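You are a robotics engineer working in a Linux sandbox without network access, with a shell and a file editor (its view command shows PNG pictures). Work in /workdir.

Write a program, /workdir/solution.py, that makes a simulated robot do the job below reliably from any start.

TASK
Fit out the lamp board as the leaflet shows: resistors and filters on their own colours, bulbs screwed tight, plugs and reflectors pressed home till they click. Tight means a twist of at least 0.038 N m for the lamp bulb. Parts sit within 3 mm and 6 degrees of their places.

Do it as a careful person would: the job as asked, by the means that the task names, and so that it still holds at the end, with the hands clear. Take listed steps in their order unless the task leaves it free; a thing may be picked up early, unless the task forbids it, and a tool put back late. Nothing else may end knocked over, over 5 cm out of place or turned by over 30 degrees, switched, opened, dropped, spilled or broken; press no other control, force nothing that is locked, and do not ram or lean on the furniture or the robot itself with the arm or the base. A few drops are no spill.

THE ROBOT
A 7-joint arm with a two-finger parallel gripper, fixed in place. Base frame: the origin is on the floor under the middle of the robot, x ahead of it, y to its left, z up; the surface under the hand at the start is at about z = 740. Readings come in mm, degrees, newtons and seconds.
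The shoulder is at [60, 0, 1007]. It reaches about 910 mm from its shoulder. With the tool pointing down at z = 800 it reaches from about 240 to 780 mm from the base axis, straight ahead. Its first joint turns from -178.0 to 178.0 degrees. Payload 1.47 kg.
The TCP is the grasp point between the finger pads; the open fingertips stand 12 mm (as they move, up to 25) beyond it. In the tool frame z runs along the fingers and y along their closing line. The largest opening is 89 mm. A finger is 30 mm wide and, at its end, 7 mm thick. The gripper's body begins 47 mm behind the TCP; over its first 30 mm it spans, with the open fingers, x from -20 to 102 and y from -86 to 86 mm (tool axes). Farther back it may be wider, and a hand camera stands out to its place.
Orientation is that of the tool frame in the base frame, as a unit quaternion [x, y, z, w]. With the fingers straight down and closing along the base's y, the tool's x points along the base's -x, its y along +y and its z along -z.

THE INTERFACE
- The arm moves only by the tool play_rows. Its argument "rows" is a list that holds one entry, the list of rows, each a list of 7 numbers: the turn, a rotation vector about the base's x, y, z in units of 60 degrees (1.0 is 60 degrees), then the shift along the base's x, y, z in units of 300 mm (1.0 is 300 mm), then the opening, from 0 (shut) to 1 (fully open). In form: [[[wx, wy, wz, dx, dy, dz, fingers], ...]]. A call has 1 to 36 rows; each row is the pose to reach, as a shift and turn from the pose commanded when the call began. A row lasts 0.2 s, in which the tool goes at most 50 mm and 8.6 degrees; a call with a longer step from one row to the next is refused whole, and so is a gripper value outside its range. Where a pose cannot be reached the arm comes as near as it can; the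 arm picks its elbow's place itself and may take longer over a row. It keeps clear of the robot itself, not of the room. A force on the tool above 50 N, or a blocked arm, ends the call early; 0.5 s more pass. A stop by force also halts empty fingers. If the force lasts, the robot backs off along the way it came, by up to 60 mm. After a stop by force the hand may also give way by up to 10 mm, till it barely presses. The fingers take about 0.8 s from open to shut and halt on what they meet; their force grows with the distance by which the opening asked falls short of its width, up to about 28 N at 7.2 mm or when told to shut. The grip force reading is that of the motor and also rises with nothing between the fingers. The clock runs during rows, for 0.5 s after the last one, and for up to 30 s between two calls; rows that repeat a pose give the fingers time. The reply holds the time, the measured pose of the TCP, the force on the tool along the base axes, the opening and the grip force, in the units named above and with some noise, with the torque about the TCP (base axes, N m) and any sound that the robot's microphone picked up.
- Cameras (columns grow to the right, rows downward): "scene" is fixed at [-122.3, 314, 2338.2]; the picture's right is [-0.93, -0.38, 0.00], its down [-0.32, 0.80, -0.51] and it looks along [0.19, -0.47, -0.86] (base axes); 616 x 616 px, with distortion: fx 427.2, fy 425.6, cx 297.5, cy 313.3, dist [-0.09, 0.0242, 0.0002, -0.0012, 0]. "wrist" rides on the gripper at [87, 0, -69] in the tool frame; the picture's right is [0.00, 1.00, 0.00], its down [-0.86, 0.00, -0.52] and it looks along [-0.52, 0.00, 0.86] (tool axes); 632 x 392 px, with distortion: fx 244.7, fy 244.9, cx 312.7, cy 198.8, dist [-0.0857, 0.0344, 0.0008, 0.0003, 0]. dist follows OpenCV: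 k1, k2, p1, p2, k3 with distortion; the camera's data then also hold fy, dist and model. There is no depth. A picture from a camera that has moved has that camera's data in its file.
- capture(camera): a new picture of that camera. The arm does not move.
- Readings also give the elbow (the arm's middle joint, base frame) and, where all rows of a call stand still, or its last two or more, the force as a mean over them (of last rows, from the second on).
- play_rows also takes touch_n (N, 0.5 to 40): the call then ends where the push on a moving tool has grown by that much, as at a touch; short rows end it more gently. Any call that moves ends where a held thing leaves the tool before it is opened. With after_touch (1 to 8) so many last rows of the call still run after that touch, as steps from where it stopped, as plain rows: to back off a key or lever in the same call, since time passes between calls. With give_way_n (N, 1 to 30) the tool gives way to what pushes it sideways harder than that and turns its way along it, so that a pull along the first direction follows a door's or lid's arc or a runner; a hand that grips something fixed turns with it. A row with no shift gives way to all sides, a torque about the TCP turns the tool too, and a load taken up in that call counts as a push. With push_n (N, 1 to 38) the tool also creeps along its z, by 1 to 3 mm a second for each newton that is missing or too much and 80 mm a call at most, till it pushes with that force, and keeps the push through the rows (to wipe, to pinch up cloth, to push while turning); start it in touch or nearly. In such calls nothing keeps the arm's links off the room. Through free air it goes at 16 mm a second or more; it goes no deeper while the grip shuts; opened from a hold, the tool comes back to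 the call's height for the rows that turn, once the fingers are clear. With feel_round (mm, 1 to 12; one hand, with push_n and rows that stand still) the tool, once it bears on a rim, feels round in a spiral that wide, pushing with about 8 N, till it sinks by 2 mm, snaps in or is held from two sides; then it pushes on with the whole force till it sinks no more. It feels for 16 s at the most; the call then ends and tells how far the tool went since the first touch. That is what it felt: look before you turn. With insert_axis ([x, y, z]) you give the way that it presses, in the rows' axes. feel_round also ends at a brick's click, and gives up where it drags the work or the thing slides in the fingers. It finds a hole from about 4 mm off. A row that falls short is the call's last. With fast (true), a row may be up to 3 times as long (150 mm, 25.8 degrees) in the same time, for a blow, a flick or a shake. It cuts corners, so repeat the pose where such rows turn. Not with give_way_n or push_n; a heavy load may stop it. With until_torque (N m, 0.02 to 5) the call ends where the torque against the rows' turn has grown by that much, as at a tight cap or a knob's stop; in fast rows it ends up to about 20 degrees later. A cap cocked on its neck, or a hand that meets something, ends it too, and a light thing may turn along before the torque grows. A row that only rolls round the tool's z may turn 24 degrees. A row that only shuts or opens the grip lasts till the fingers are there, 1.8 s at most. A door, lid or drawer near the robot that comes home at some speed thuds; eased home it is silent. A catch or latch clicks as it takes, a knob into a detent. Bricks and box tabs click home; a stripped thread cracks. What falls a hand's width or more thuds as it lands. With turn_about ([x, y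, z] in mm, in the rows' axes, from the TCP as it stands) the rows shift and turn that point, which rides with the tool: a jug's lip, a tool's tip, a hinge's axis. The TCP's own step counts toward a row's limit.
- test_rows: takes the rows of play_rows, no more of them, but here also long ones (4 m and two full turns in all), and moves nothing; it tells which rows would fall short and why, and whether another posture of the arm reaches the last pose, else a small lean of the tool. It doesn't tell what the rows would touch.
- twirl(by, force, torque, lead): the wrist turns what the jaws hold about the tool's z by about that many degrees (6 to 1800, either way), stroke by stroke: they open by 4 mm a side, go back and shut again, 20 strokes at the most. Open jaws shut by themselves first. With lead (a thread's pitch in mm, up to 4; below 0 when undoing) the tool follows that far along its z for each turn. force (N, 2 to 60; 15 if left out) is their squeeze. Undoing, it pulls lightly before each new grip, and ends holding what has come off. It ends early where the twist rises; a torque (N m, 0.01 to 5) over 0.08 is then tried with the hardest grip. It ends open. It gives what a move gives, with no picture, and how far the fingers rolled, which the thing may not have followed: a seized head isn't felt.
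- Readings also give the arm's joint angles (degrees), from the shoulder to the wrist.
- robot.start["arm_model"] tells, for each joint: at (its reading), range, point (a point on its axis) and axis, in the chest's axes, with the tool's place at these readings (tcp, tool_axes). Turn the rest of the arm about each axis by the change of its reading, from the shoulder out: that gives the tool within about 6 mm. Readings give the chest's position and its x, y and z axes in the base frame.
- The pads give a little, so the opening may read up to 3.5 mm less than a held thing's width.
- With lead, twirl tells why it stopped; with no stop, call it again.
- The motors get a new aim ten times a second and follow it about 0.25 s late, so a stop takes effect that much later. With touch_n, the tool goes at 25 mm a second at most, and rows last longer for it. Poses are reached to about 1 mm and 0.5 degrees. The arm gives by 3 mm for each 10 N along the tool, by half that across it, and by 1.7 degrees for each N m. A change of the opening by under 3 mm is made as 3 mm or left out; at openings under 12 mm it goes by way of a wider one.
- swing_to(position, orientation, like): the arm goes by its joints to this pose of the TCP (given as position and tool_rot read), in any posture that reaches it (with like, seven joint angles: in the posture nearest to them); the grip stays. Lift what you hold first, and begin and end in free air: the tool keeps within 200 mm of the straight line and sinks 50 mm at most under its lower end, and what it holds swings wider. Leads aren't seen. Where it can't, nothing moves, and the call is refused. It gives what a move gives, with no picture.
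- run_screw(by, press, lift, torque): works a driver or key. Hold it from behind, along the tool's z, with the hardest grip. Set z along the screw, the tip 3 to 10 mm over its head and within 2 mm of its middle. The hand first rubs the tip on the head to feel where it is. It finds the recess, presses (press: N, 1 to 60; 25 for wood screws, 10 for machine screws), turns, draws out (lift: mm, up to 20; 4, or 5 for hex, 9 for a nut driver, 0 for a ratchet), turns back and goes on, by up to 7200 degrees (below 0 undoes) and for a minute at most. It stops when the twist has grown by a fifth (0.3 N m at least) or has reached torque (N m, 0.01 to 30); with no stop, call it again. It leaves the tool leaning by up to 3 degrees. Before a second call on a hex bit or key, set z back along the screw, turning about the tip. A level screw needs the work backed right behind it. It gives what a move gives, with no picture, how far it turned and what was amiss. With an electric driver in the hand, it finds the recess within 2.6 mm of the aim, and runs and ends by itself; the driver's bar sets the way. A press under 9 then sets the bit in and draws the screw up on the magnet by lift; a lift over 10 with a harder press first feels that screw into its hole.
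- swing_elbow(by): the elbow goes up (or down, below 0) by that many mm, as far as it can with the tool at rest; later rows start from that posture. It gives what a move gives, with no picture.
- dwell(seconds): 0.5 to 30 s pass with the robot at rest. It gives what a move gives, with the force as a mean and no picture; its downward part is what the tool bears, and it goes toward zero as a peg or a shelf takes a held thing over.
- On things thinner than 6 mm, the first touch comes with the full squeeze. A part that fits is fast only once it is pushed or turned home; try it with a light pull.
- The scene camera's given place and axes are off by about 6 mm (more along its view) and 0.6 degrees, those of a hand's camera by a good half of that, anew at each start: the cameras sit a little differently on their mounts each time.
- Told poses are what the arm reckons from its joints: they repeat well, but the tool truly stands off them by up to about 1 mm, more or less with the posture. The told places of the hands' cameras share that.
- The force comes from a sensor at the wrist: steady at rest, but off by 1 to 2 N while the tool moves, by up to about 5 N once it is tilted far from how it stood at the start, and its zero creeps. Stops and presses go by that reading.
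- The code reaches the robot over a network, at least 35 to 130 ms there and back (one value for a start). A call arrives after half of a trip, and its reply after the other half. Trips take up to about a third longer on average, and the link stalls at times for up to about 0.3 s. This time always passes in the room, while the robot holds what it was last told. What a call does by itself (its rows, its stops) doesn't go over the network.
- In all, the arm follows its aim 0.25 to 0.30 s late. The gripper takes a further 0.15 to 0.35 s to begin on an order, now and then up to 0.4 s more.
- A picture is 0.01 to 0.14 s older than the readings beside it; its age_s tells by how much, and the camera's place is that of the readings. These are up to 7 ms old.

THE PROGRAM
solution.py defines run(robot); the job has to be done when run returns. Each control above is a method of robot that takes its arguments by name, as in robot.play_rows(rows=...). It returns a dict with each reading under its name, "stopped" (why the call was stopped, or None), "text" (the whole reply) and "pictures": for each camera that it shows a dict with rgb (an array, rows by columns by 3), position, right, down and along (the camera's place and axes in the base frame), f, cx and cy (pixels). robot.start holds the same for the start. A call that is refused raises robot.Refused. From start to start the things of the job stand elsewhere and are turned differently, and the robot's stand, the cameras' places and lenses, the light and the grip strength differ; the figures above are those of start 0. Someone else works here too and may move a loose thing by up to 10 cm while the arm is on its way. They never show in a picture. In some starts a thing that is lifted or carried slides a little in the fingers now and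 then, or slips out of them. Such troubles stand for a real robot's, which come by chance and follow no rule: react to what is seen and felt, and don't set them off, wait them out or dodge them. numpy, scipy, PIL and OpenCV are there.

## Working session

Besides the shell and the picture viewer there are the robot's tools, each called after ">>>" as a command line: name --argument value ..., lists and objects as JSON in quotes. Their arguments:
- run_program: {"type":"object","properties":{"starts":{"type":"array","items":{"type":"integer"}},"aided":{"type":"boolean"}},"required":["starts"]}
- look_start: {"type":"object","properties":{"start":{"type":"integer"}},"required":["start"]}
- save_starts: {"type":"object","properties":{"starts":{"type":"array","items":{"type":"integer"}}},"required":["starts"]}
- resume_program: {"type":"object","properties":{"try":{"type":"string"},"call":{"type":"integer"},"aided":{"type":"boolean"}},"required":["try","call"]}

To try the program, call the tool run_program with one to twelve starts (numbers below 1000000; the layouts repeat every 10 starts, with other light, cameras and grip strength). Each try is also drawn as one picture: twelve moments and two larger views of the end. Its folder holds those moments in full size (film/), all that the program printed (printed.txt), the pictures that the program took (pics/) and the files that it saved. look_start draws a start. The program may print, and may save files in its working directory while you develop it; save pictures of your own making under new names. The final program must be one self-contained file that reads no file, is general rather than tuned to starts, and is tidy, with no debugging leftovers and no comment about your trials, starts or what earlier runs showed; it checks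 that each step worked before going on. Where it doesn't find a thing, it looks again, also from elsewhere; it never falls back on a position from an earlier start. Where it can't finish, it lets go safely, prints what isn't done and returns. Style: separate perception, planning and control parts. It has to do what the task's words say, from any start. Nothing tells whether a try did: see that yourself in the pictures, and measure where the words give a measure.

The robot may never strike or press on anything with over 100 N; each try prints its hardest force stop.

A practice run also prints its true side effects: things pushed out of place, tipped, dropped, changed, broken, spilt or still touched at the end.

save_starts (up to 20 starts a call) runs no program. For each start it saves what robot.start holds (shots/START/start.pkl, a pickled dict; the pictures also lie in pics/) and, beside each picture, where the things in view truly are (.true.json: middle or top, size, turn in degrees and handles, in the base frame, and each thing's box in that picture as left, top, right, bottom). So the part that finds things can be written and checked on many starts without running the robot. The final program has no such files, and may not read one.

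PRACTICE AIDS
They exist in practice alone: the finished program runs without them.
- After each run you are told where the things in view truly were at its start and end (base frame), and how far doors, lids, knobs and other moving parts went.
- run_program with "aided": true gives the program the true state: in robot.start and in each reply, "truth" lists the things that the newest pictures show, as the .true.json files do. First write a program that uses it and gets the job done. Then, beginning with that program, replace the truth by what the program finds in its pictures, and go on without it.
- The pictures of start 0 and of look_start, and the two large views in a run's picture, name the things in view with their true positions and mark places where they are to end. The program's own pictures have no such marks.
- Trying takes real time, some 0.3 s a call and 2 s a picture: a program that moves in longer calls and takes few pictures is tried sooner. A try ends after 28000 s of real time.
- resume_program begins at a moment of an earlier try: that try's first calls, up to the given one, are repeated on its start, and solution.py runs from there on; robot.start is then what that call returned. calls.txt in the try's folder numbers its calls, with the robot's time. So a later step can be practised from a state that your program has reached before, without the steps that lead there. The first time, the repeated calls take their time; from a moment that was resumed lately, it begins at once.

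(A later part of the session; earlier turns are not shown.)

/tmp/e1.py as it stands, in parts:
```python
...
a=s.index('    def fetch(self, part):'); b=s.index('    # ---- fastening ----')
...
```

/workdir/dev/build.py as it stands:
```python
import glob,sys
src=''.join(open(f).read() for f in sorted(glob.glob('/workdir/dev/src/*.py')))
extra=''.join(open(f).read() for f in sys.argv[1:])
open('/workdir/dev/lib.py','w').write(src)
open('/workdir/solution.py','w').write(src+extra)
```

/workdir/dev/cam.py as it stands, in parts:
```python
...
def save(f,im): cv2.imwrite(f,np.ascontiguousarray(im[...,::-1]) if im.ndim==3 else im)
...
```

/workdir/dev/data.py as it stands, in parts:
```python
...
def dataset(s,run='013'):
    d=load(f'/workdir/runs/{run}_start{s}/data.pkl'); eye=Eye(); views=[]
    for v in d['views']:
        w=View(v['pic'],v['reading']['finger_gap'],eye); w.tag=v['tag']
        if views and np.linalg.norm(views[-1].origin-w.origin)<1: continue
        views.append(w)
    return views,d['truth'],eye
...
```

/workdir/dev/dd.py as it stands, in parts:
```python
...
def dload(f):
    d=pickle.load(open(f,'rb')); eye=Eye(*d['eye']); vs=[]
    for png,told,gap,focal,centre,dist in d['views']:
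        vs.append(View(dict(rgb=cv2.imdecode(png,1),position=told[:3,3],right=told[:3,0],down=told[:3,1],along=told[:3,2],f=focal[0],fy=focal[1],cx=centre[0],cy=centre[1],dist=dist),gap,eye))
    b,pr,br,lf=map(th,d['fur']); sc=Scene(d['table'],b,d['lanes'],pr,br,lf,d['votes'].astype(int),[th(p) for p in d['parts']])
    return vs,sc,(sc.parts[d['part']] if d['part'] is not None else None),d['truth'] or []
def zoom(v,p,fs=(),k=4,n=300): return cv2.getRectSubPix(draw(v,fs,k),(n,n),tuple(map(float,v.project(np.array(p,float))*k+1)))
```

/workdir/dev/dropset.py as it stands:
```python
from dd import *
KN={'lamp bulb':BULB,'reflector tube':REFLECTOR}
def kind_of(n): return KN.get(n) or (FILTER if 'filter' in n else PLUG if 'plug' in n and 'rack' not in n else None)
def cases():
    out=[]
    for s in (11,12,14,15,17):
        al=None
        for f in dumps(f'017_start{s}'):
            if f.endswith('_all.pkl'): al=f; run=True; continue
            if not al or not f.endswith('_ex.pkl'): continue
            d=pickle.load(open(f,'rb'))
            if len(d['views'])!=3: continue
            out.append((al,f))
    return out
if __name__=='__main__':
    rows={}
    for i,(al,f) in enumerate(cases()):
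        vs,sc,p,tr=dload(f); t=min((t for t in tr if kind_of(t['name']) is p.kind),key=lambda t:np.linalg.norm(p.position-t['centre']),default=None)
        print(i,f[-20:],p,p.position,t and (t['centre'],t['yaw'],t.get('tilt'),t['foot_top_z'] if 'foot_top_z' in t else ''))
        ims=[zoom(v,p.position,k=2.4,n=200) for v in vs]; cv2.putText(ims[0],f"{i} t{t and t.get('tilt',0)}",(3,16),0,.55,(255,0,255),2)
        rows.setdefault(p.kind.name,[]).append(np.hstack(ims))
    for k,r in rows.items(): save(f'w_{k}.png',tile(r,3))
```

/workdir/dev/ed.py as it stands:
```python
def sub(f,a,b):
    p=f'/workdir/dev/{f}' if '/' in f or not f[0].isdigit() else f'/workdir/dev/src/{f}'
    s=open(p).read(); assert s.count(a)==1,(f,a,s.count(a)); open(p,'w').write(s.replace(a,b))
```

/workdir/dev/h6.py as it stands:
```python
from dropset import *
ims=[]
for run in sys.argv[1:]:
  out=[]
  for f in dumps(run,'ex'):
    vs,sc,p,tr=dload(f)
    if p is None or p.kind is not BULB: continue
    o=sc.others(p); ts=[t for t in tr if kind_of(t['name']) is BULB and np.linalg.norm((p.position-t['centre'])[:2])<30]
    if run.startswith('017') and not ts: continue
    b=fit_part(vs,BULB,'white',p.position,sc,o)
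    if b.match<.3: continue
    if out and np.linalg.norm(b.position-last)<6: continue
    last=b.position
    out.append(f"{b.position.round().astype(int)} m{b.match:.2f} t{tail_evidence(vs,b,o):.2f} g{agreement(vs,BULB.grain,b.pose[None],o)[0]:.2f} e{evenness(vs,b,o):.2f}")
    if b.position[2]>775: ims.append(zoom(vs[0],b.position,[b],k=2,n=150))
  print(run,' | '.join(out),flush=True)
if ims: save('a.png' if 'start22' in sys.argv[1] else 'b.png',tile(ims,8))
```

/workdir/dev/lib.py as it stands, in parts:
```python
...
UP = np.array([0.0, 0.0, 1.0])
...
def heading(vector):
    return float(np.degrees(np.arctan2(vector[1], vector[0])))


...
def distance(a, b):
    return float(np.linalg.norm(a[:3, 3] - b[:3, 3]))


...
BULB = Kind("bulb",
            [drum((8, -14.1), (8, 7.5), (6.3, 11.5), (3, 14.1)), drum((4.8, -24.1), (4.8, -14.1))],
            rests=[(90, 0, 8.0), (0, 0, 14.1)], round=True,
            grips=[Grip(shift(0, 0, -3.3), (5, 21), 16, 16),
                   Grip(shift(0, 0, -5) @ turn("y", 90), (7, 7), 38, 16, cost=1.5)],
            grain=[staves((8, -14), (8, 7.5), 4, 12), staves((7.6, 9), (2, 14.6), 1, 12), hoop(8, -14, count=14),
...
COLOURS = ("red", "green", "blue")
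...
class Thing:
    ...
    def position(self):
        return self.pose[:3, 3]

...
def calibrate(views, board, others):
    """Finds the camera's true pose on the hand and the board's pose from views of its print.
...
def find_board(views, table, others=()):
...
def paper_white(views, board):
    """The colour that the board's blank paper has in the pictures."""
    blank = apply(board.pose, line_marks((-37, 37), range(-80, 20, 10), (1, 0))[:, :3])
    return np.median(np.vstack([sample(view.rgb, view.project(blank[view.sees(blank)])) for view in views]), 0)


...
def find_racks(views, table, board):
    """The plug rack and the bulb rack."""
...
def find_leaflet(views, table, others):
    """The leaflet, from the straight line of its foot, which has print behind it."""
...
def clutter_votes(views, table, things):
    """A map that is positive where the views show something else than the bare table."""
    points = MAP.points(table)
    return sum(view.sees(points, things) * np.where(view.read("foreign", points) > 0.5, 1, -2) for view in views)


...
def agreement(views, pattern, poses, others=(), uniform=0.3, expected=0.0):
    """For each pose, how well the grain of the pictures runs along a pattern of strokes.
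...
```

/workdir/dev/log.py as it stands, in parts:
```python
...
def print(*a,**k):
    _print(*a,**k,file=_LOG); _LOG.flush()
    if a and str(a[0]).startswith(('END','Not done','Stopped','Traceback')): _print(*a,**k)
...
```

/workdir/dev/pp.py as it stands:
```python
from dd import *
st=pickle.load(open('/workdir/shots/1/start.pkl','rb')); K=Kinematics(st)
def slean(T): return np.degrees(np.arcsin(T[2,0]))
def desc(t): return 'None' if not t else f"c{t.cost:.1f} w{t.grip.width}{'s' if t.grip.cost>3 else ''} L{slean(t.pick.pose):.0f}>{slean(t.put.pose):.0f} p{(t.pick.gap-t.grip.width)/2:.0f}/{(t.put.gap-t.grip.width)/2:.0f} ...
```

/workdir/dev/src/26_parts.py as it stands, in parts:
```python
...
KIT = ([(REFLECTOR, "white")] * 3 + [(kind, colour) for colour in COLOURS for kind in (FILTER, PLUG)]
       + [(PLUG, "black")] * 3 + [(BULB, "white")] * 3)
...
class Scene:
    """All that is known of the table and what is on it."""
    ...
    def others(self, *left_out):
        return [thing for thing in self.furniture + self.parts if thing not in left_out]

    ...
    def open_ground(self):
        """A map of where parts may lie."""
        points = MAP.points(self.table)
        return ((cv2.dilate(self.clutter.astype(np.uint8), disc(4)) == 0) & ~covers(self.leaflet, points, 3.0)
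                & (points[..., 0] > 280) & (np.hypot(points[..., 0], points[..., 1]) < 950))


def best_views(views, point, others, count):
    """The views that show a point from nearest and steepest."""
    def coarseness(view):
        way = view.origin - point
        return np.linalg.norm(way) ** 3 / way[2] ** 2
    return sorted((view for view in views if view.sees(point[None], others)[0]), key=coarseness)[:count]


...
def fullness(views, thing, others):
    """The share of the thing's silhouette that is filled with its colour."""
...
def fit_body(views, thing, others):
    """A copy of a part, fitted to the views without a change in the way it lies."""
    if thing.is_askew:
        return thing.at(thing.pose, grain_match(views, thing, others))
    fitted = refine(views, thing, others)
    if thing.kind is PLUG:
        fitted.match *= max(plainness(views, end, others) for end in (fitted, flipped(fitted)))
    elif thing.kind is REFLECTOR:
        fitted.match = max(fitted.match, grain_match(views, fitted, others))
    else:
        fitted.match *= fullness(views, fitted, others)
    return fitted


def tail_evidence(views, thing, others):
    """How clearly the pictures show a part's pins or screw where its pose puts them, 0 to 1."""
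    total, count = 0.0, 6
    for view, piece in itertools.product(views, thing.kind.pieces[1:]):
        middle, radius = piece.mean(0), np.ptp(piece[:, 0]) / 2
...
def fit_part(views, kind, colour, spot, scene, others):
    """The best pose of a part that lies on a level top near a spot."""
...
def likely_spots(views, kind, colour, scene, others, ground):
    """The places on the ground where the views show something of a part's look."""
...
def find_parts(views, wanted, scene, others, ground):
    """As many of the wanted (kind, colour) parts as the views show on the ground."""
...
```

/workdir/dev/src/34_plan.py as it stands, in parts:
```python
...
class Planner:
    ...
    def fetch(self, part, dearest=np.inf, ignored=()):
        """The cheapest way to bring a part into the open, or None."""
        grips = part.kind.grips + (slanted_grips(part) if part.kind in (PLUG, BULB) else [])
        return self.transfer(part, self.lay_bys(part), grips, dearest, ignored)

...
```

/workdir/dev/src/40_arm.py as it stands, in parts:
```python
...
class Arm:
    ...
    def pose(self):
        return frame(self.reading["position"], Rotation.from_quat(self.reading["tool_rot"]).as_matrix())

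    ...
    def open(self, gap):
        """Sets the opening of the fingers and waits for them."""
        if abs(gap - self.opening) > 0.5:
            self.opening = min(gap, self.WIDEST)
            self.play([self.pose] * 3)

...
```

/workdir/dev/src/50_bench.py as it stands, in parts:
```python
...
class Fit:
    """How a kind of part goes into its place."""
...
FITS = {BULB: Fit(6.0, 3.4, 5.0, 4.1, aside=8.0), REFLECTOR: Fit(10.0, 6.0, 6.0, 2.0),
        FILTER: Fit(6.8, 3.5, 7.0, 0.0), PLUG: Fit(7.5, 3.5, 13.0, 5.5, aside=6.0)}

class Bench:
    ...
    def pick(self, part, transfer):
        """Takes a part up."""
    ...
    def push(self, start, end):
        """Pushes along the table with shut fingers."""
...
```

```bash
cd /workdir/dev; cat > /tmp/e2.py <<'EOF'
from ed import sub
sub('26_parts.py','''    else:
        fitted.match *= fullness(views, fitted, others)
    return fitted
''','''    else:
        fitted.match *= fullness(views, fitted, others)
    if thing.kind is BULB:
        is_near = min(np.linalg.norm(view.origin - thing.position) for view in views) < 240
        grain = agreement(views, BULB.grain, fitted.pose[None], others)[0]
        fitted.match *= np.clip(grain / 0.14, 0.3 if is_near else 0.85, 1)
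    return fitted
''')
EOF
PYTHONPATH=. python /tmp/e2.py
cat > h9.py <<'EOF'
from dropset import *
s=6
vs,tr,eye=dataset(s); vs=[v for v in vs if v.tag in('survey','board')]
board=find_board(vs,740.); eye.white=paper_white(vs,board); calibrate(vs,board,[])
fur=[board,*find_racks(vs,740.,board)]; lf=find_leaflet(vs,740.,fur)
sc=Scene(740.,board,COLOURS,*fur[1:],lf,clutter_votes(vs,740.,fur+[lf]))
sc.parts=find_parts(vs,[k for k in KIT if k[0] is not BULB],sc,fur,sc.open_ground()); o=fur+sc.parts; ims=[]
for spot in likely_spots(vs,BULB,'white',sc,o,sc.open_ground()):
    b=fit_part(vs,BULB,'white',spot,sc,o)
    if b.match<.3: continue
    print(b.position,b.match); nv=best_views(vs,b.position+7*UP,o,3); ims+=[zoom(v,b.position,[b],k=3,n=220) for v in nv[:2]]
print([(t['name'],t['centre']) for t in tr if kind_of(t['name']) is None or 'bulb' in t['name']])
save('a.png',tile(ims,4))
EOF
export OMP_NUM_THREADS=1 OPENBLAS_NUM_THREADS=1; python h9.py & python h6.py 020_start22 020_start21 020_start24 020_start27 020_start28 018_start9 018_start0 018_start13 018_start16 2>&1 | cut -c1-900; wait
```

```text
[567.58 409.75 748.  ] 0.5719223017330776
[461.33 341.31 748.  ] 0.6511754455797741
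[769.95 181.51 748.  ] 0.42758605459680654
[746.41 227.79 767.  ] 0.650342410928881
[('lamp board', [590.0, 12.0, 762.0]), ('lamp bulb', [565.0, 412.0, 748.0]), ('lamp bulb', [464.0, 336.0, 748.0]), ('lamp bulb', [772.0, 186.0, 748.0]), ('bulb rack', [625.0, 263.0, 749.0]), ('plug rack', [602.0, -241.0, 751.0])]
020_start22 [497 440 748] m0.81 t0.64 g0.24 e0.53 | [377 179 748] m0.85 t0.62 g0.26 e0.85 | [546 457 748] m0.81 t0.61 g0.23 e0.78 | [791 346 748] m0.78 t0.62 g0.23 e0.79 | [657 148 780] m0.31 t0.23 g0.09 e0.88
020_start21 [582  94 748] m0.69 t0.62 g0.21 e0.52 | [394  60 748] m0.89 t0.60 g0.27 e0.68 | [500 362 748] m0.82 t0.57 g0.22 e0.69 | [625 374 748] m0.80 t0.57 g0.20 e0.82 | [379 177 748] m0.84 t0.59 g0.21 e0.82
020_start24 [489 280 748] m0.84 t0.62 g0.25 e0.63 | [393 182 748] m0.90 t0.60 g0.27 e0.80 | [540 190 773] m0.73 t0.00 g0.14 e0.59 | [559 412 748] m0.78 t0.57 g0.22 e0.59
020_start27 [549 287 748] m0.90 t0.62 g0.23 e0.54 | [395 183 748] m0.82 t0.65 g0.24 e0.87 | [638 284 748] m0.70 t0.62 g0.23 e0.61 | [384 180 748] m0.87 t0.56 g0.25 e0.80 | [791 194 748] m0.79 t0.62 g0.27 e0.77 | [393 171 748] m0.82 t0.56 g0.26 e0.81
020_start28 [471 225 748] m0.78 t0.57 g0.21 e0.72 | [532  89 748] m0.71 t0.57 g0.22 e0.56 | [381 177 748] m0.80 t0.60 g0.21 e0.70 | [585 380 748] m0.84 t0.47 g0.25 e0.74
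018_start9 [479 250 748] m0.70 t0.62 g0.22 e0.77 | [392 181 748] m0.82 t0.53 g0.25 e0.84 | [536 395 748] m0.74 t0.60 g0.25 e0.71 | [419 157 748] m0.88 t0.62 g0.25 e0.89 | [766 343 748] m0.56 t0.40 g0.14 e0.71 | [392 -62 748] m0.85 t0.54 g0.23 e0.71
018_start0 [490 246 748] m0.89 t0.54 g0.26 e0.53 | [409 181 748] m0.78 t0.47 g0.21 e0.76 | [568  40 748] m0.77 t0.53 g0.25 e0.63 | [377  60 748] m0.84 t0.54 g0.27 e0.74 | [538 322 748] m0.78 t0.63 g0.28 e0.78
018_start13 [491 327 748] m0.85 t0.60 g0.25 e0.51 | [384 169 748] m0.80 t0.57 g0.20 e0.66 | [613 424 748] m0.73 t0.57 g0.28 e0.73 | [379 179 748] m0.82 t0.60 g0.22 e0.82 | [782 242 748] m0.64 t0.50 g0.21 e0.77 | [343  65 748] m0.80 t0.56 g0.25 e0.71
018_start16 [462 339 748] m0.76 t0.57 g0.20 e0.77 | [570 409 748] m0.76 t0.54 g0.23 e0.79 | [521 343 767] m0.78 t0.65 g0.23 e0.59 | [567 278 767] m0.83 t0.54 g0.22 e0.83 | [772 180 748] m0.70 t0.50 g0.21 e0.76 | [492 155 748] m0.73 t0.62 g0.21 e0.68 | [386 177 748] m0.79 t0.56 g0.22 e0.84
```

View /workdir/dev/a.png

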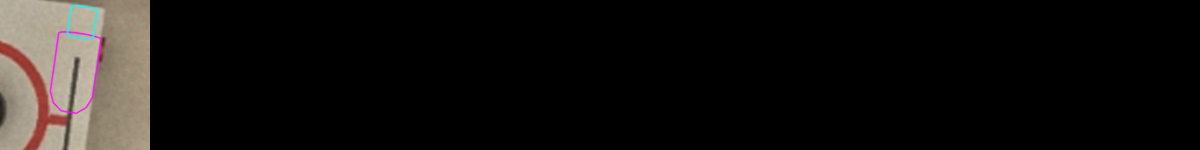

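```bash
cd /workdir/dev; python build.py; python lint.py; awk 'length>120' src/*.py; python build.py log.py; cp -r src src_v4
```

```text
(no output)
```

>>> run_program --starts '[39,38,32,36]'

```text
start 39: the program ran to its end; ended at 2666 s after 1142 calls; force stops 1, the hardest at 50 N; side effects: none; picture: runs/025_start39/film.png
truly, at the start (base frame, mm): lamp board middle [599.0, 2.0, 762.0], turned 95.0 degrees; red filter middle [620.0, 191.0, 769.0], turned -90.0 degrees; green filter middle [620.0, 335.0, 769.0], turned -90.0 degrees; blue filter middle [620.0, 263.0, 769.0], turned -90.0 degrees; link plug middle [539.0, -143.0, 754.0], turned 94.0 degrees; red resistor plug middle [740.0, -282.0, 748.0], turned 172.0 degrees; lamp bulb middle [477.0, 255.0, 748.0], turned 103.0 degrees; reflector tube middle [705.0, 335.0, 785.0], turned -90.0 degrees; link plug middle [555.0, -247.0, 768.0], turned -90.0 degrees; green resistor plug middle [619.0, -380.0, 748.0], turned 33.0 degrees; lamp bulb middle [532.0, 392.0, 748.0], turned -141.0 degrees; reflector tube middle [705.0, 263.0, 785.0], turned -90.0 degrees; link plug middle [482.0, -284.0, 748.0], turned 24.0 degrees; blue resistor plug middle [715.0, -175.0, 748.0], turned -6.0 degrees; reflector tube middle [705.0, 191.0, 785.0], turned -90.0 degrees; bulb rack middle [625.0, 263.0, 749.0], turned -90.0 degrees
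truly, at the end (base frame, mm): lamp board middle [597.0, 2.0, 762.0], turned 95.0 degrees; red filter middle [547.0, -78.0, 828.0], turned -73.0 degrees; green filter middle [541.0, -3.0, 828.0], turned 109.0 degrees; blue filter middle [534.0, 72.0, 828.0], turned -26.0 degrees; link plug middle [669.0, -67.0, 777.0], turned -85.0 degrees; red resistor plug middle [621.0, -71.0, 777.0], turned -85.0 degrees; reflector tube middle [534.0, 71.0, 798.0], turned 9.0 degrees; link plug middle [655.0, 83.0, 777.0], turned -85.0 degrees; green resistor plug middle [614.0, 3.0, 777.0], turned -85.0 degrees; reflector tube middle [548.0, -78.0, 798.0], turned 102.0 degrees; link plug middle [662.0, 8.0, 777.0], turned 95.0 degrees; blue resistor plug middle [607.0, 78.0, 777.0], turned 95.0 degrees; reflector tube middle [541.0, -3.0, 798.0], turned -174.0 degrees; lamp board leaflet middle [896.0, 100.0, 873.0], turned -92.0 degrees; bulb rack middle [625.0, 263.0, 749.0], turned -90.0 degrees; plug rack middle [599.0, -248.0, 751.0], turned -89.0 degrees
END [2666s #1142] cpu 215

start 38: the program ran to its end; ended at 2283 s after 1046 calls; force stops 1, the hardest at 50 N; side effects: none; picture: runs/025_start38/film.png
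truly, at the start (base frame, mm): lamp board middle [609.0, -52.0, 762.0], turned -90.0 degrees; red filter middle [620.0, 141.0, 769.0], turned -90.0 degrees; green filter middle [620.0, 285.0, 769.0], turned -90.0 degrees; blue filter middle [620.0, 213.0, 769.0], turned -90.0 degrees; link plug middle [717.0, -197.0, 757.0], turned 94.0 degrees; red resistor plug middle [721.0, -345.0, 748.0], turned -169.0 degrees; lamp bulb middle [471.0, 221.0, 748.0], turned -84.0 degrees; reflector tube middle [705.0, 285.0, 785.0], turned -90.0 degrees; link plug middle [478.0, -216.0, 748.0], turned 124.0 degrees; green resistor plug middle [740.0, -263.0, 748.0], turned 29.0 degrees; lamp bulb middle [590.0, 382.0, 748.0], turned 19.0 degrees; reflector tube middle [705.0, 213.0, 785.0], turned -90.0 degrees; link plug middle [485.0, -310.0, 748.0], turned 93.0 degrees; blue resistor plug middle [645.0, -237.0, 768.0], turned -90.0 degrees; lamp bulb middle [528.0, 85.0, 748.0], turned 135.0 degrees; reflector tube middle [705.0, 141.0, 785.0], turned -90.0 degrees
truly, at the end (base frame, mm): lamp board middle [609.0, -54.0, 762.0], turned -90.0 degrees; red filter middle [666.0, 21.0, 828.0], turned 103.0 degrees; green filter middle [665.0, -54.0, 828.0], turned 89.0 degrees; blue filter middle [665.0, -129.0, 828.0], turned 102.0 degrees; link plug middle [543.0, 22.0, 777.0], turned 90.0 degrees; red resistor plug middle [591.0, 21.0, 777.0], turned 90.0 degrees; reflector tube middle [665.0, -54.0, 798.0], turned 104.0 degrees; link plug middle [542.0, -128.0, 777.0], turned -90.0 degrees; green resistor plug middle [591.0, -54.0, 777.0], turned -90.0 degrees; reflector tube middle [665.0, -129.0, 798.0], turned 107.0 degrees; link plug middle [543.0, -53.0, 777.0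], turned -90.0 degrees; blue resistor plug middle [591.0, -129.0, 777.0], turned -90.0 degrees; reflector tube middle [665.0, 21.0, 798.0], turned -91.0 degrees; lamp board leaflet middle [871.0, 81.0, 873.0], turned -92.0 degrees; plug rack middle [600.0, -298.0, 751.0], turned -90.0 degrees; bulb rack middle [625.0, 215.0, 749.0], turned -91.0 degrees
END [2283s #1046] cpu 67

start 32: the program ran to its end; ended at 2527 s after 1132 calls; force stops 0; side effects: none; picture: runs/025_start32/film.png
truly, at the start (base frame, mm): lamp board middle [575.0, 44.0, 762.0], turned -85.0 degrees; red filter middle [620.0, 241.0, 769.0], turned -90.0 degrees; green filter middle [620.0, 385.0, 769.0], turned -90.0 degrees; blue filter middle [620.0, 313.0, 769.0], turned -90.0 degrees; link plug middle [529.0, -310.0, 748.0], turned -170.0 degrees; red resistor plug middle [645.0, -197.0, 768.0], turned -90.0 degrees; lamp bulb middle [492.0, 438.0, 748.0], turned -172.0 degrees; reflector tube middle [705.0, 385.0, 785.0], turned -90.0 degrees; link plug middle [555.0, -197.0, 768.0], turned -90.0 degrees; green resistor plug middle [722.0, -185.0, 748.0], turned -10.0 degrees; lamp bulb middle [548.0, 460.0, 748.0], turned 73.0 degrees; reflector tube middle [705.0, 313.0, 785.0], turned -90.0 degrees; link plug middle [555.0, -257.0, 768.0], turned -90.0 degrees; blue resistor plug middle [585.0, -309.0, 748.0], turned 75.0 degrees; reflector tube middle [705.0, 241.0, 785.0], turned -90.0 degrees; bulb rack middle [625.0, 313.0, 749.0], turned -90.0 degrees
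truly, at the end (base frame, mm): lamp board middle [576.0, 44.0, 762.0], turned -84.0 degrees; red filter middle [625.0, 123.0, 828.0], turned 80.0 degrees; green filter middle [632.0, 49.0, 828.0], turned -175.0 degrees; blue filter middle [639.0, -25.0, 828.0], turned 140.0 degrees; link plug middle [518.0, -37.0, 777.0], turned -84.0 degrees; red resistor plug middle [551.0, 117.0, 777.0], turned -84.0 degrees; reflector tube middle [639.0, -25.0, 798.0], turned 82.0 degrees; link plug middle [510.0, 37.0, 777.0], turned -84.0 degrees; green resistor plug middle [558.0, 42.0, 777.0], turned -84.0 degrees; reflector tube middle [625.0, 124.0, 798.0], turned 5.0 degrees; link plug middle [503.0, 112.0, 777.0], turned -84.0 degrees; blue resistor plug middle [566.0, -33.0, 777.0], turned -84.0 degrees; reflector tube middle [632.0, 49.0, 798.0], turned -129.0 degrees; lamp board leaflet middle [881.0, 65.0, 873.0], turned -91.0 degrees; plug rack middle [600.0, -197.0, 751.0], turned -90.0 degrees; bulb rack middle [625.0, 313.0, 749.0], turned -90.0 degrees
END [2526s #1132] cpu 113

start 36: the program ran to its end; ended at 2213 s after 1057 calls; force stops 0; side effects: none; picture: runs/025_start36/film.png
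truly, at the start (base frame, mm): lamp board middle [590.0, 11.0, 762.0], turned -87.0 degrees; red filter middle [620.0, 191.0, 769.0], turned -90.0 degrees; green filter middle [620.0, 335.0, 769.0], turned -90.0 degrees; blue filter middle [620.0, 263.0, 769.0], turned -90.0 degrees; link plug middle [628.0, -171.0, 768.0], turned 101.0 degrees; red resistor plug middle [730.0, -240.0, 748.0], turned 112.0 degrees; lamp bulb middle [565.0, 412.0, 748.0], turned 151.0 degrees; reflector tube middle [705.0, 335.0, 785.0], turned -90.0 degrees; link plug middle [558.0, -253.0, 768.0], turned -74.0 degrees; green resistor plug middle [661.0, -286.0, 768.0], turned -74.0 degrees; lamp bulb middle [464.0, 336.0, 748.0], turned -68.0 degrees; reflector tube middle [705.0, 263.0, 785.0], turned -90.0 degrees; link plug middle [510.0, -352.0, 748.0], turned 96.0 degrees; blue resistor plug middle [500.0, -304.0, 748.0], turned 107.0 degrees; lamp bulb middle [772.0, 186.0, 748.0], turned 74.0 degrees; reflector tube middle [705.0, 191.0, 785.0], turned -90.0 degrees
truly, at the end (base frame, mm): lamp board middle [591.0, 11.0, 762.0], turned -88.0 degrees; red filter middle [644.0, 88.0, 828.0], turned 91.0 degrees; green filter middle [646.0, 13.0, 828.0], turned -87.0 degrees; blue filter middle [650.0, -62.0, 828.0], turned 135.0 degrees; link plug middle [521.0, 83.0, 777.0], turned 92.0 degrees; red resistor plug middle [569.0, 85.0, 777.0], turned 92.0 degrees; reflector tube middle [650.0, -62.0, 798.0], turned 2.0 degrees; link plug middle [525.0, 8.0, 777.0], turned -88.0 degrees; green resistor plug middle [573.0, 10.0, 777.0], turned 92.0 degrees; reflector tube middle [644.0, 88.0, 798.0], turned 123.0 degrees; link plug middle [528.0, -67.0, 777.0], turned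 -88.0 degrees; blue resistor plug middle [576.0, -65.0, 777.0], turned -88.0 degrees; reflector tube middle [647.0, 13.0, 798.0], turned -179.0 degrees; lamp board leaflet middle [907.0, -45.0, 873.0], turned -91.0 degrees; bulb rack middle [625.0, 263.0, 749.0], turned -90.0 degrees; plug rack middle [602.0, -241.0, 751.0], turned -74.0 degrees
END [2213s #1057] cpu 79
```

```bash
cd /workdir; cat dev/anom.sh; bash dev/anom.sh 025 2>&1 | sed -E 's/\(J3 [^)]*\) ?//g' | cut -c1-330
```

```text
#!/bin/bash
# anomalies of a run's logs
for d in runs/$1_start${2:-*}; do echo "== $d"; sed -E 's/\(J3 [^)]*\) ?//g; s/; the commanded pose is now the measured one//; s/ \(the readings are from after the stop\)//; s/array//g' $d/log.txt | grep -E "RESET|TROUBLE|STOP|GONE|SEARCH|PUSH|MOVED|HEARD|INSPECT|Not done|Stopped|stock|board \[|( -?[0-9.]+){7}|END" | cut -c1-${3:-190}; done
== runs/025_start32
stock [63s #28] table 740.5 15 [-0.3 -1.4  0.6]
  board [ 0.8 -3.5] ex [88s #33] white bulb [499. 439. 748.] t90 m0.81   
  board [-1.   3.3] ex [146s #58] white bulb [394. 183. 748.] t90 m0.81   
  pick c0.4 w44 L-20>-20 p6/6 to[641. -26. 800.]   MOVED white reflector   TROUBLE [1027s #369] the white reflector has moved
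  TROUBLE [2251s #992] the black plug does not stand in its place
  TROUBLE [2311s #1021] the black plug does not stand in its place
  TROUBLE [2377s #1054] the black plug does not stand in its place
INSPECT [2524s #1130] [] []
END [2526s #1132] cpu 113
== runs/025_start36
stock [61s #28] table 740.2 15 [-3.3  1.5  2.3]
  held  0.4 -0.0 0.3 0.3 -0.2 0.2 0.1 -0.0 0.3 0.4 0.3 0.3 -0.0 0.3 0.4 0.2 0.3 -3.3 p-7.1 
INSPECT [2210s #1055] [] []
END [2213s #1057] cpu 79
== runs/025_start38
stock [60s #28] table 739.8 15 [-0.6 -0.5 -5.6]
  board [-0.2 -3.2] ex [1233s #501] green filter [620. 285. 772.] t0 m0.91   
  board [0.1 2.8]   top0.2   DONE green filter [1331s #557]
  top5.9    STOP play_rows stopped in row 3: the force on the tool passed its limit at 50 N [1582s #695] [589.7, -54.0, 820.4] [-2.3, 22.1, -3.7, 113.9, 1.8, 43.1, -6.8]
INSPECT [2280s #1044] [] []
END [2283s #1046] cpu 67
== runs/025_start39
stock [60s #28] table 739.8 14 [-1.7 -5.8  2.8]
SEARCH [179s #67] 15 [('white bulb', ([760., 344., 748.])), ('black plug', ([ 536., -139.,  758.]))]
  pick c1.5 w16 L0>0 p4/6 to[385. 180. 750.]   TROUBLE [208s #78] the fingers shut beside the white bulb
ex [251s #98] white bulb [477. 250. 748.] t90 m0.70  GONE 
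  board [-0.8  0.9]   twirl 720.0 False  twirl 368.0 True  top-0.2   DONE bulb of the blue lamp [1113s #358]
  top5.8    STOP play_rows stopped in row 2: the force on the tool passed its limit at 50 N [1812s #725] [604.4, 77.7, 820.2] [-6.1, 25.6, 15.7, 109.9, -10.2, 44.4, 9.6]
  pick c15.7 w37s L0>0 p2/6 to[ 385. -180.  757.]   TROUBLE [2183s #906] the fingers met something over the black plug
INSPECT [2663s #1140] [] []
END [2666s #1142] cpu 215
```

```bash
cd /workdir; f(){ sed -E 's/\(J3 [^)]*\) ?//g; s/; the commanded pose is now the measured one//; s/ \(the readings are from after the stop\)//' runs/025_start$1/log.txt; }; f 32 | tail -32 | cut -c1-220; echo ======; f 36 | grep -B4 -A3 -- "-3.3 p-7.1" | cut -c1-220; echo ======; f 39 | head -16 | cut -c1-220;  echo ...; f 39 | grep -B4 -A12 "met something" | cut -c1-220; echo =====; f 38 | grep -B4 -A3 "STOP" | cut -c1-220;  f 39 | grep -B4 -A3 "STOP" | cut -c1-220
```

```text
  pick c2.5 w34 L0>-0 p4/6 to[ 385. -180.  750.] gap 34.0
ex [1804s #763] green plug [ 385. -182.  748.] t90 m0.78   
  pick c7.3 w34 L65>-25 p6/2 to[560.  42. 790.] gap 34.0
  held  1.0 -1.1 p-6.7 
  top6.0   snap@15N   DONE green resistor [1902s #815]
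ex [1916s #821] black plug [ 557. -198.  775.] t0 m0.85   
  pick c1.7 w16 L0>-0 p6/6 to[512.  37. 790.] gap 16.1
  held  0.0 -2.1 p-7.7 
  top5.8   snap@16N   DONE link of the green lamp [2003s #870]
ex [2017s #876] black plug [ 557. -258.  775.] t0 m0.86   
  pick c1.7 w16 L0>0 p6/6 to[505. 112. 790.] gap 16.1
  held  -0.0 -2.0 p-8.0 
  top5.3   snap@17N   DONE link of the red lamp [2102s #922]
ex [2118s #928] black plug [ 536. -308.  748.] t90 m0.74   
  pick c4.2 w38 L0>0 p4/6 to[ 385. -180.  750.] gap 37.9
ex [2160s #947] black plug [ 386. -181.  748.] t90 m0.69   
  pick c5.9 w34 L-30>60 p6/2 to[520. -37. 790.] gap 34.0
  held  2.9 -1.1 p-1.3 
  TROUBLE [2251s #992] the black plug does not stand in its place
ex [2277s #1004] black plug [519. -39. 794.] t0 m0.82   
ex [2288s #1009] black plug [521. -38. 794.] t0 m0.76   
  TROUBLE [2311s #1021] the black plug does not stand in its place
ex [2339s #1035] black plug [519. -38. 794.] t0 m0.80   
ex [2353s #1042] black plug [520. -37. 794.] t0 m0.76   
  TROUBLE [2377s #1054] the black plug does not stand in its place
ex [2402s #1066] black plug [519. -38. 794.] t0 m0.78   
ex [2414s #1071] black plug [520. -37. 794.] t0 m0.77   
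  pick c1.0 w16 L0>0 p6/6 to[520. -37. 790.] gap 16.1
  held  -2.3 -5.2 p-10.2 
  top5.6   snap@23N   DONE link of the blue lamp [2497s #1117]
INSPECT [2524s #1130] [] []
END [2526s #1132] cpu 113
======
ex [1412s #599] blue plug [ 502. -312.  748.] t90 m0.70   
  pick c2.9 w38 L-5>-5 p4/6 to[385.  60. 750.] gap 38.0
ex [1454s #619] blue plug [385.  60. 748.] t90 m0.70   
  pick c4.4 w34 L-30>60 p6/6 to[576. -66. 790.] gap 34.0
  held  0.4 -0.0 0.3 0.3 -0.2 0.2 0.1 -0.0 0.3 0.4 0.3 0.3 -0.0 0.3 0.4 0.2 0.3 -3.3 p-7.1 
  top6.3   snap@18N   DONE blue resistor [1620s #735]
ex [1634s #741] green plug [ 662. -287.  774.] t0 m0.85   
  pick c1.7 w16 L0>-0 p6/6 to[573.   9. 790.] gap 16.0
======
stock [60s #28] table 739.8 14 [-1.7 -5.8  2.8]
SEARCH [179s #67] 15 [('white bulb', array([760., 344., 748.])), ('black plug', array([ 536., -139.,  758.]))]
ex [192s #71] white bulb [477. 250. 748.] t90 m0.70   
  pick c1.5 w16 L0>0 p4/6 to[385. 180. 750.]   TROUBLE [208s #78] the fingers shut beside the white bulb
ex [251s #98] white bulb [477. 250. 748.] t90 m0.70  GONE 
ex [263s #103] white bulb [403. 227. 748.] t90 m0.87   
  pick c4.0 w16 L50>-40 p6/6 to[548. -78. 802.] gap 15.7
  held  -0.2 -4.8 p-4.7 
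  twirl 720.0 False  twirl 343.0 True  top-0.3   DONE bulb of the red lamp [436s #149]
ex [463s #160] white bulb [534. 395. 748.] t90 m0.83   
  pick c4.3 w16 L-5>-5 p2/6 to[385. 180. 750.] gap 15.7
ex [506s #180] white bulb [378. 180. 748.] t90 m0.82   
  pick c4.1 w16 L40>-50 p6/6 to[541.  -3. 802.] gap 15.2
  held  1.6 -1.4 p-3.2 
  twirl 720.0 False  twirl 345.0 True  top-0.4   DONE bulb of the green lamp [682s #233]
ex [706s #243] white bulb [762. 344. 748.] t90 m0.58   
...
  pick c4.1 w34 L-25>65 p6/6 to[620. -71. 790.] gap 33.9
  held  1.9 -0.2 p-6.1 
  top5.2   snap@18N   DONE red resistor [2129s #885]
ex [2159s #898] black plug [ 535. -136.  757.] t151 m0.60   
  pick c15.7 w37s L0>0 p2/6 to[ 385. -180.  757.]   TROUBLE [2183s #906] the fingers met something over the black plug
ex [2234s #928] black plug [ 536. -137.  759.] t41 m0.61   
ex [2248s #933] black plug [ 475. -286.  748.] t90 m0.68   
  pick c5.4 w34 L45>-45 p6/3 to[661.   7. 790.] gap 33.9
  held  1.6 -2.0 p-6.3 
  top5.1   snap@17N   DONE link of the green lamp [2345s #984]
ex [2384s #999] black plug [ 537. -138.  758.] t46 m0.78   
  pick c9.8 w34 L50>6 p2/6 to[ 385. -180.  750.] gap 33.9
ex [2437s #1019] black plug [ 384. -180.  748.] t90 m0.74   
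  pick c5.2 w34 L-35>55 p6/3 to[668. -67. 790.] gap 33.9
  held  2.6 -0.1 p-5.0 
  top5.4   snap@20N   DONE link of the red lamp [2533s #1075]
ex [2548s #1081] black plug [ 553. -247.  774.] t0 m0.82   
=====
  pick c2.3 w34 L-10>-10 p6/6 to[ 385. -180.  750.] gap 34.1
ex [1494s #644] green plug [ 384. -180.  748.] t90 m0.78   
  pick c7.3 w34 L65>-25 p6/2 to[591. -54. 790.] gap 34.1
  held  2.5 -0.2 p-5.6 
  top5.9    STOP play_rows stopped in row 3: the force on the tool passed its limit at 50 N [1582s #695] [589.7, -54.0, 820.4] [-2.3, 22.1, -3.7, 113.9, 1.8, 43.1, -6.8]
  snap@23N   DONE green resistor [1584s #696]
ex [1598s #702] red plug [ 728. -344.  748.] t90 m0.70   
  pick c2.7 w34 L-15>-15 p6/6 to[ 385. -180.  750.] gap 34.1
  pick c3.5 w34 L0>-0 p4/6 to[ 385. -180.  750.] gap 33.9
ex [1723s #671] blue plug [ 385. -178.  748.] t90 m0.78   
  pick c4.2 w34 L-25>65 p6/6 to[606.  79. 790.] gap 33.9
  held  3.2 1.3 p-4.6 
  top5.8    STOP play_rows stopped in row 2: the force on the tool passed its limit at 50 N [1812s #725] [604.4, 77.7, 820.2] [-6.1, 25.6, 15.7, 109.9, -10.2, 44.4, 9.6]
  snap@26N   DONE blue resistor [1814s #726]
ex [1829s #732] green plug [ 616. -386.  748.] t90 m0.73   
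  pick c2.7 w34 L-15>-15 p6/6 to[ 385. -180.  750.] gap 33.9
```

View /workdir/runs/025_start32/film.png

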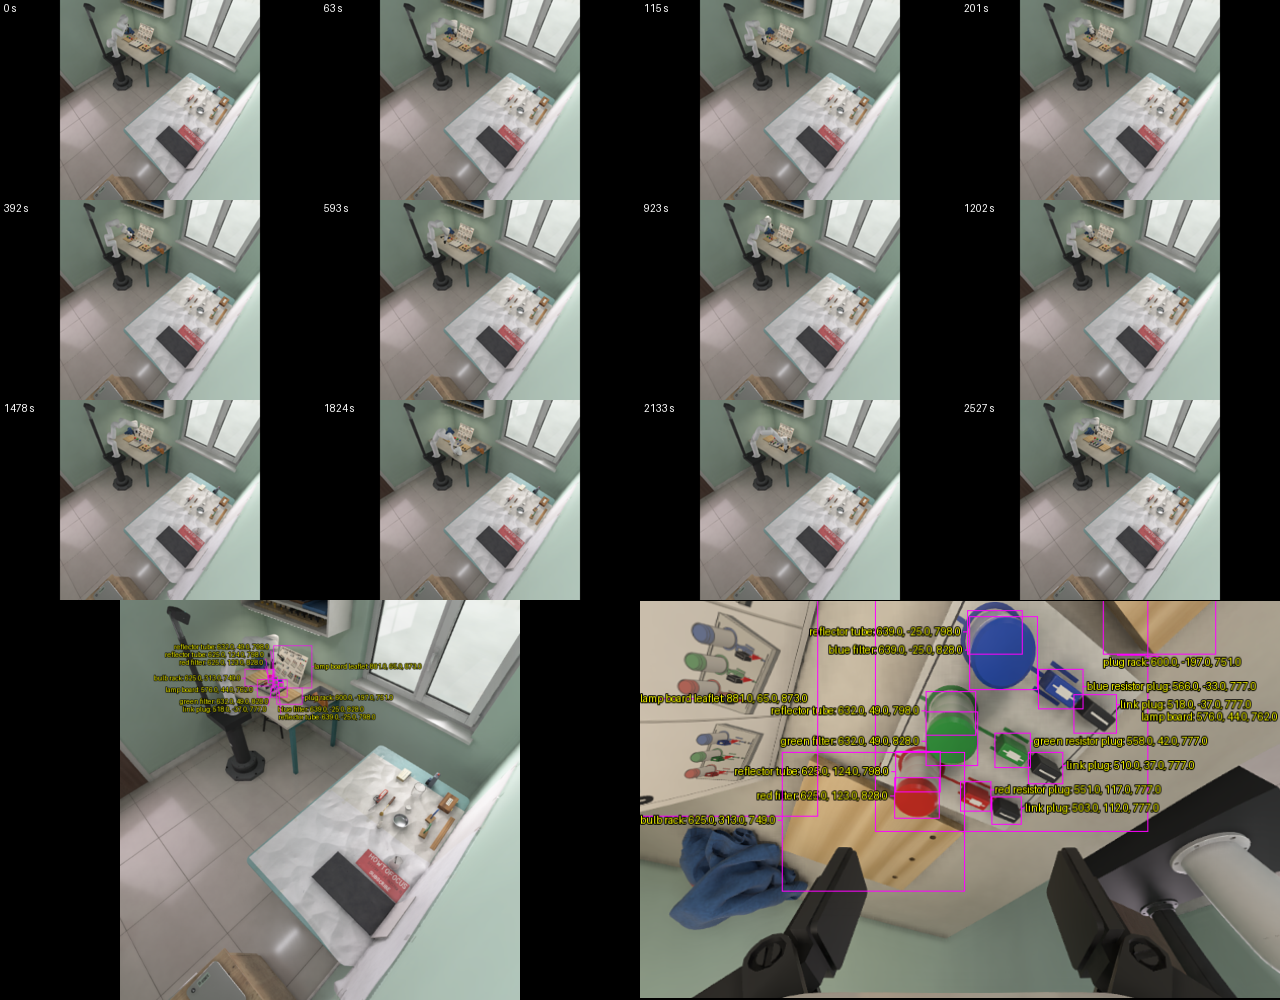

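```bash
cd /workdir; cat > /tmp/st.py <<'EOF'
import re,glob,numpy as np
from collections import defaultdict
D=defaultdict(list); S=defaultdict(list)
for f in sorted(glob.glob('/workdir/runs/01[68]_*/log.txt')+glob.glob('/workdir/runs/02[05]_*/log.txt')):
    L=[re.sub(r'\(J3 [^)]*\) ?','',l) for l in open(f)]
    kind=None
    for i,l in enumerate(L):
        m=re.match(r'.*ex \[\d+s #\d+\] (\w+) (\w+)',l)
        if m: kind=m.group(2)
        if 'held' in l and ' p' in l:
            t=re.sub(r'true\[.*?\] t\S+','',l.split('held')[-1]); t=re.sub(r'snap@\d+N|board \[.*?\]','',t)
            h=[float(x) for x in re.findall(r'(?<![p\d.-])(-?\d+\.\d)',t)]; p=[float(x) for x in re.findall(r'p(-?\d+\.\d)',t)]
            if h and p: D[kind].append((round(max(h)-p[-1],1),f.split('/')[-2],'BAD' if 'TROUBLE' in L[i+1] or 'TROUBLE' in l else ''))
        for x in re.findall(r'snap@(\d+)N',l): S[kind].append(int(x))
for k,v in D.items(): print(k,len(v),sorted(v)[:9],np.median([a[0] for a in v]),[a for a in v if a[2]])
for k,v in S.items(): print(k,len(v),np.percentile(v,[0,10,50,90,100]))
EOF
python /tmp/st.py
```

```text
bulb 60 [(3.8, '020_start22', ''), (4.1, '016_start3', ''), (4.2, '016_start7', ''), (4.3, '016_start0', ''), (4.3, '018_start13', ''), (4.3, '025_start38', ''), (4.4, '016_start6', ''), (4.4, '018_start0', ''), (4.4, '018_start13', '')] 4.8 [(6.5, '016_start9', 'BAD')]
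reflector 57 [(-0.1, '016_start3', ''), (-0.1, '016_start4', ''), (-0.1, '016_start4', ''), (-0.1, '020_start27', ''), (-0.1, '020_start27', ''), (-0.1, '025_start39', ''), (-0.1, '025_start39', ''), (0.0, '016_start3', ''), (0.0, '016_start6', '')] 0.0 []
filter 56 [(-0.4, '018_start0', 'BAD'), (-0.1, '016_start6', ''), (0.0, '016_start0', ''), (0.0, '016_start4', ''), (0.0, '016_start6', ''), (0.0, '025_start36', ''), (0.5, '016_start0', ''), (0.6, '016_start7', ''), (0.8, '020_start24', '')] 4.25 [(-0.4, '018_start0', 'BAD')]
plug 120 [(4.2, '025_start32', 'BAD'), (4.5, '016_start8', ''), (6.0, '020_start28', ''), (7.5, '016_start4', ''), (7.5, '016_start6', ''), (7.5, '020_start21', ''), (7.5, '020_start27', ''), (7.5, '020_start27', ''), (7.5, '025_start36', '')] 7.8 [(4.2, '025_start32', 'BAD')]
reflector 56 [ 7.   9.5 13.  19.  22. ]
plug 119 [13. 15. 20. 25. 29.]
```

```bash
cd /workdir/dev; cat > /tmp/e3.py <<'EOF'
from ed import sub
sub('50_bench.py','PLUG: Fit(7.5, 3.5, 13.0','PLUG: Fit(7.5, 5.0, 13.0')
EOF
PYTHONPATH=. python /tmp/e3.py
cat > h10.py <<'EOF'
from dropset import *
from pp import K,desc,st
print(np.array(st['arm_model']['range']).tolist())
vs,sc,p,tr=dload('/workdir/runs/020_start22/d0210_sv.pkl')
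o=sc.others(); b=fit_part(vs,BULB,'white',np.array([873,324,740.]),sc,o); print(b.position,heading(b.pose[:3,2]),b.match, sc.leaflet.position)
sc.parts=[q for q in sc.parts if q.kind is not BULB or q.position[2]>780]+[b]
pl=Planner(K,sc)
near=sorted((o for o in sc.parts if o is not b),key=lambda o:distance(o.pose,b.pose))[:6]
for el,wr in ((38,14),(30,5),(22,3),(15,0),(15,-30)):
    K.low[3],K.low[5]=el,wr; K.LEAST_ELBOW,K.LEAST_WRIST=el,wr
    t=pl.fetch(b); u=pl.fetch(b,ignored=near); c=pl.push(b)
    print(el,wr,desc(t),'|',desc(u),u and u.pick.joints,'| push',c[0],c[1] and (c[1].pose[:3,3],c[2].pose[:3,3],c[1].joints),flush=True)
save('a.png',tile([zoom(v,b.position,[b],k=2,n=400) for v in best_views(vs,b.position+8*UP,[],2)],2))
EOF
export OMP_NUM_THREADS=1 OPENBLAS_NUM_THREADS=1; python h10.py
```

```text
[[-175.0, 175.0], [-116.0, 118.0], [-175.0, 175.0], [-3.0, 181.0], [-175.0, 175.0], [-95.0, 178.0], [-175.0, 175.0]]
[877.39 324.63 748.3 ] -25.74713894975984 0.5416704530720594 [786.   68.  740.3]
38 14 None | None None | push inf (array([856.25, 324.63, 771.16]), array([860.25, 324.63, 771.16]), array([0., 0., 0., 0., 0., 0., 0.]))
30 5 None | None None | push inf (array([856.25, 324.63, 771.16]), array([860.25, 324.63, 771.16]), array([0., 0., 0., 0., 0., 0., 0.]))
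22 3 None | None None | push inf (array([856.25, 324.63, 771.16]), array([860.25, 324.63, 771.16]), array([0., 0., 0., 0., 0., 0., 0.]))
15 0 None | None None | push inf (array([856.25, 324.63, 771.16]), array([860.25, 324.63, 771.16]), array([0., 0., 0., 0., 0., 0., 0.]))
15 -30 None | None None | push inf (array([856.25, 324.63, 771.16]), array([860.25, 324.63, 771.16]), array([0., 0., 0., 0., 0., 0., 0.]))
```

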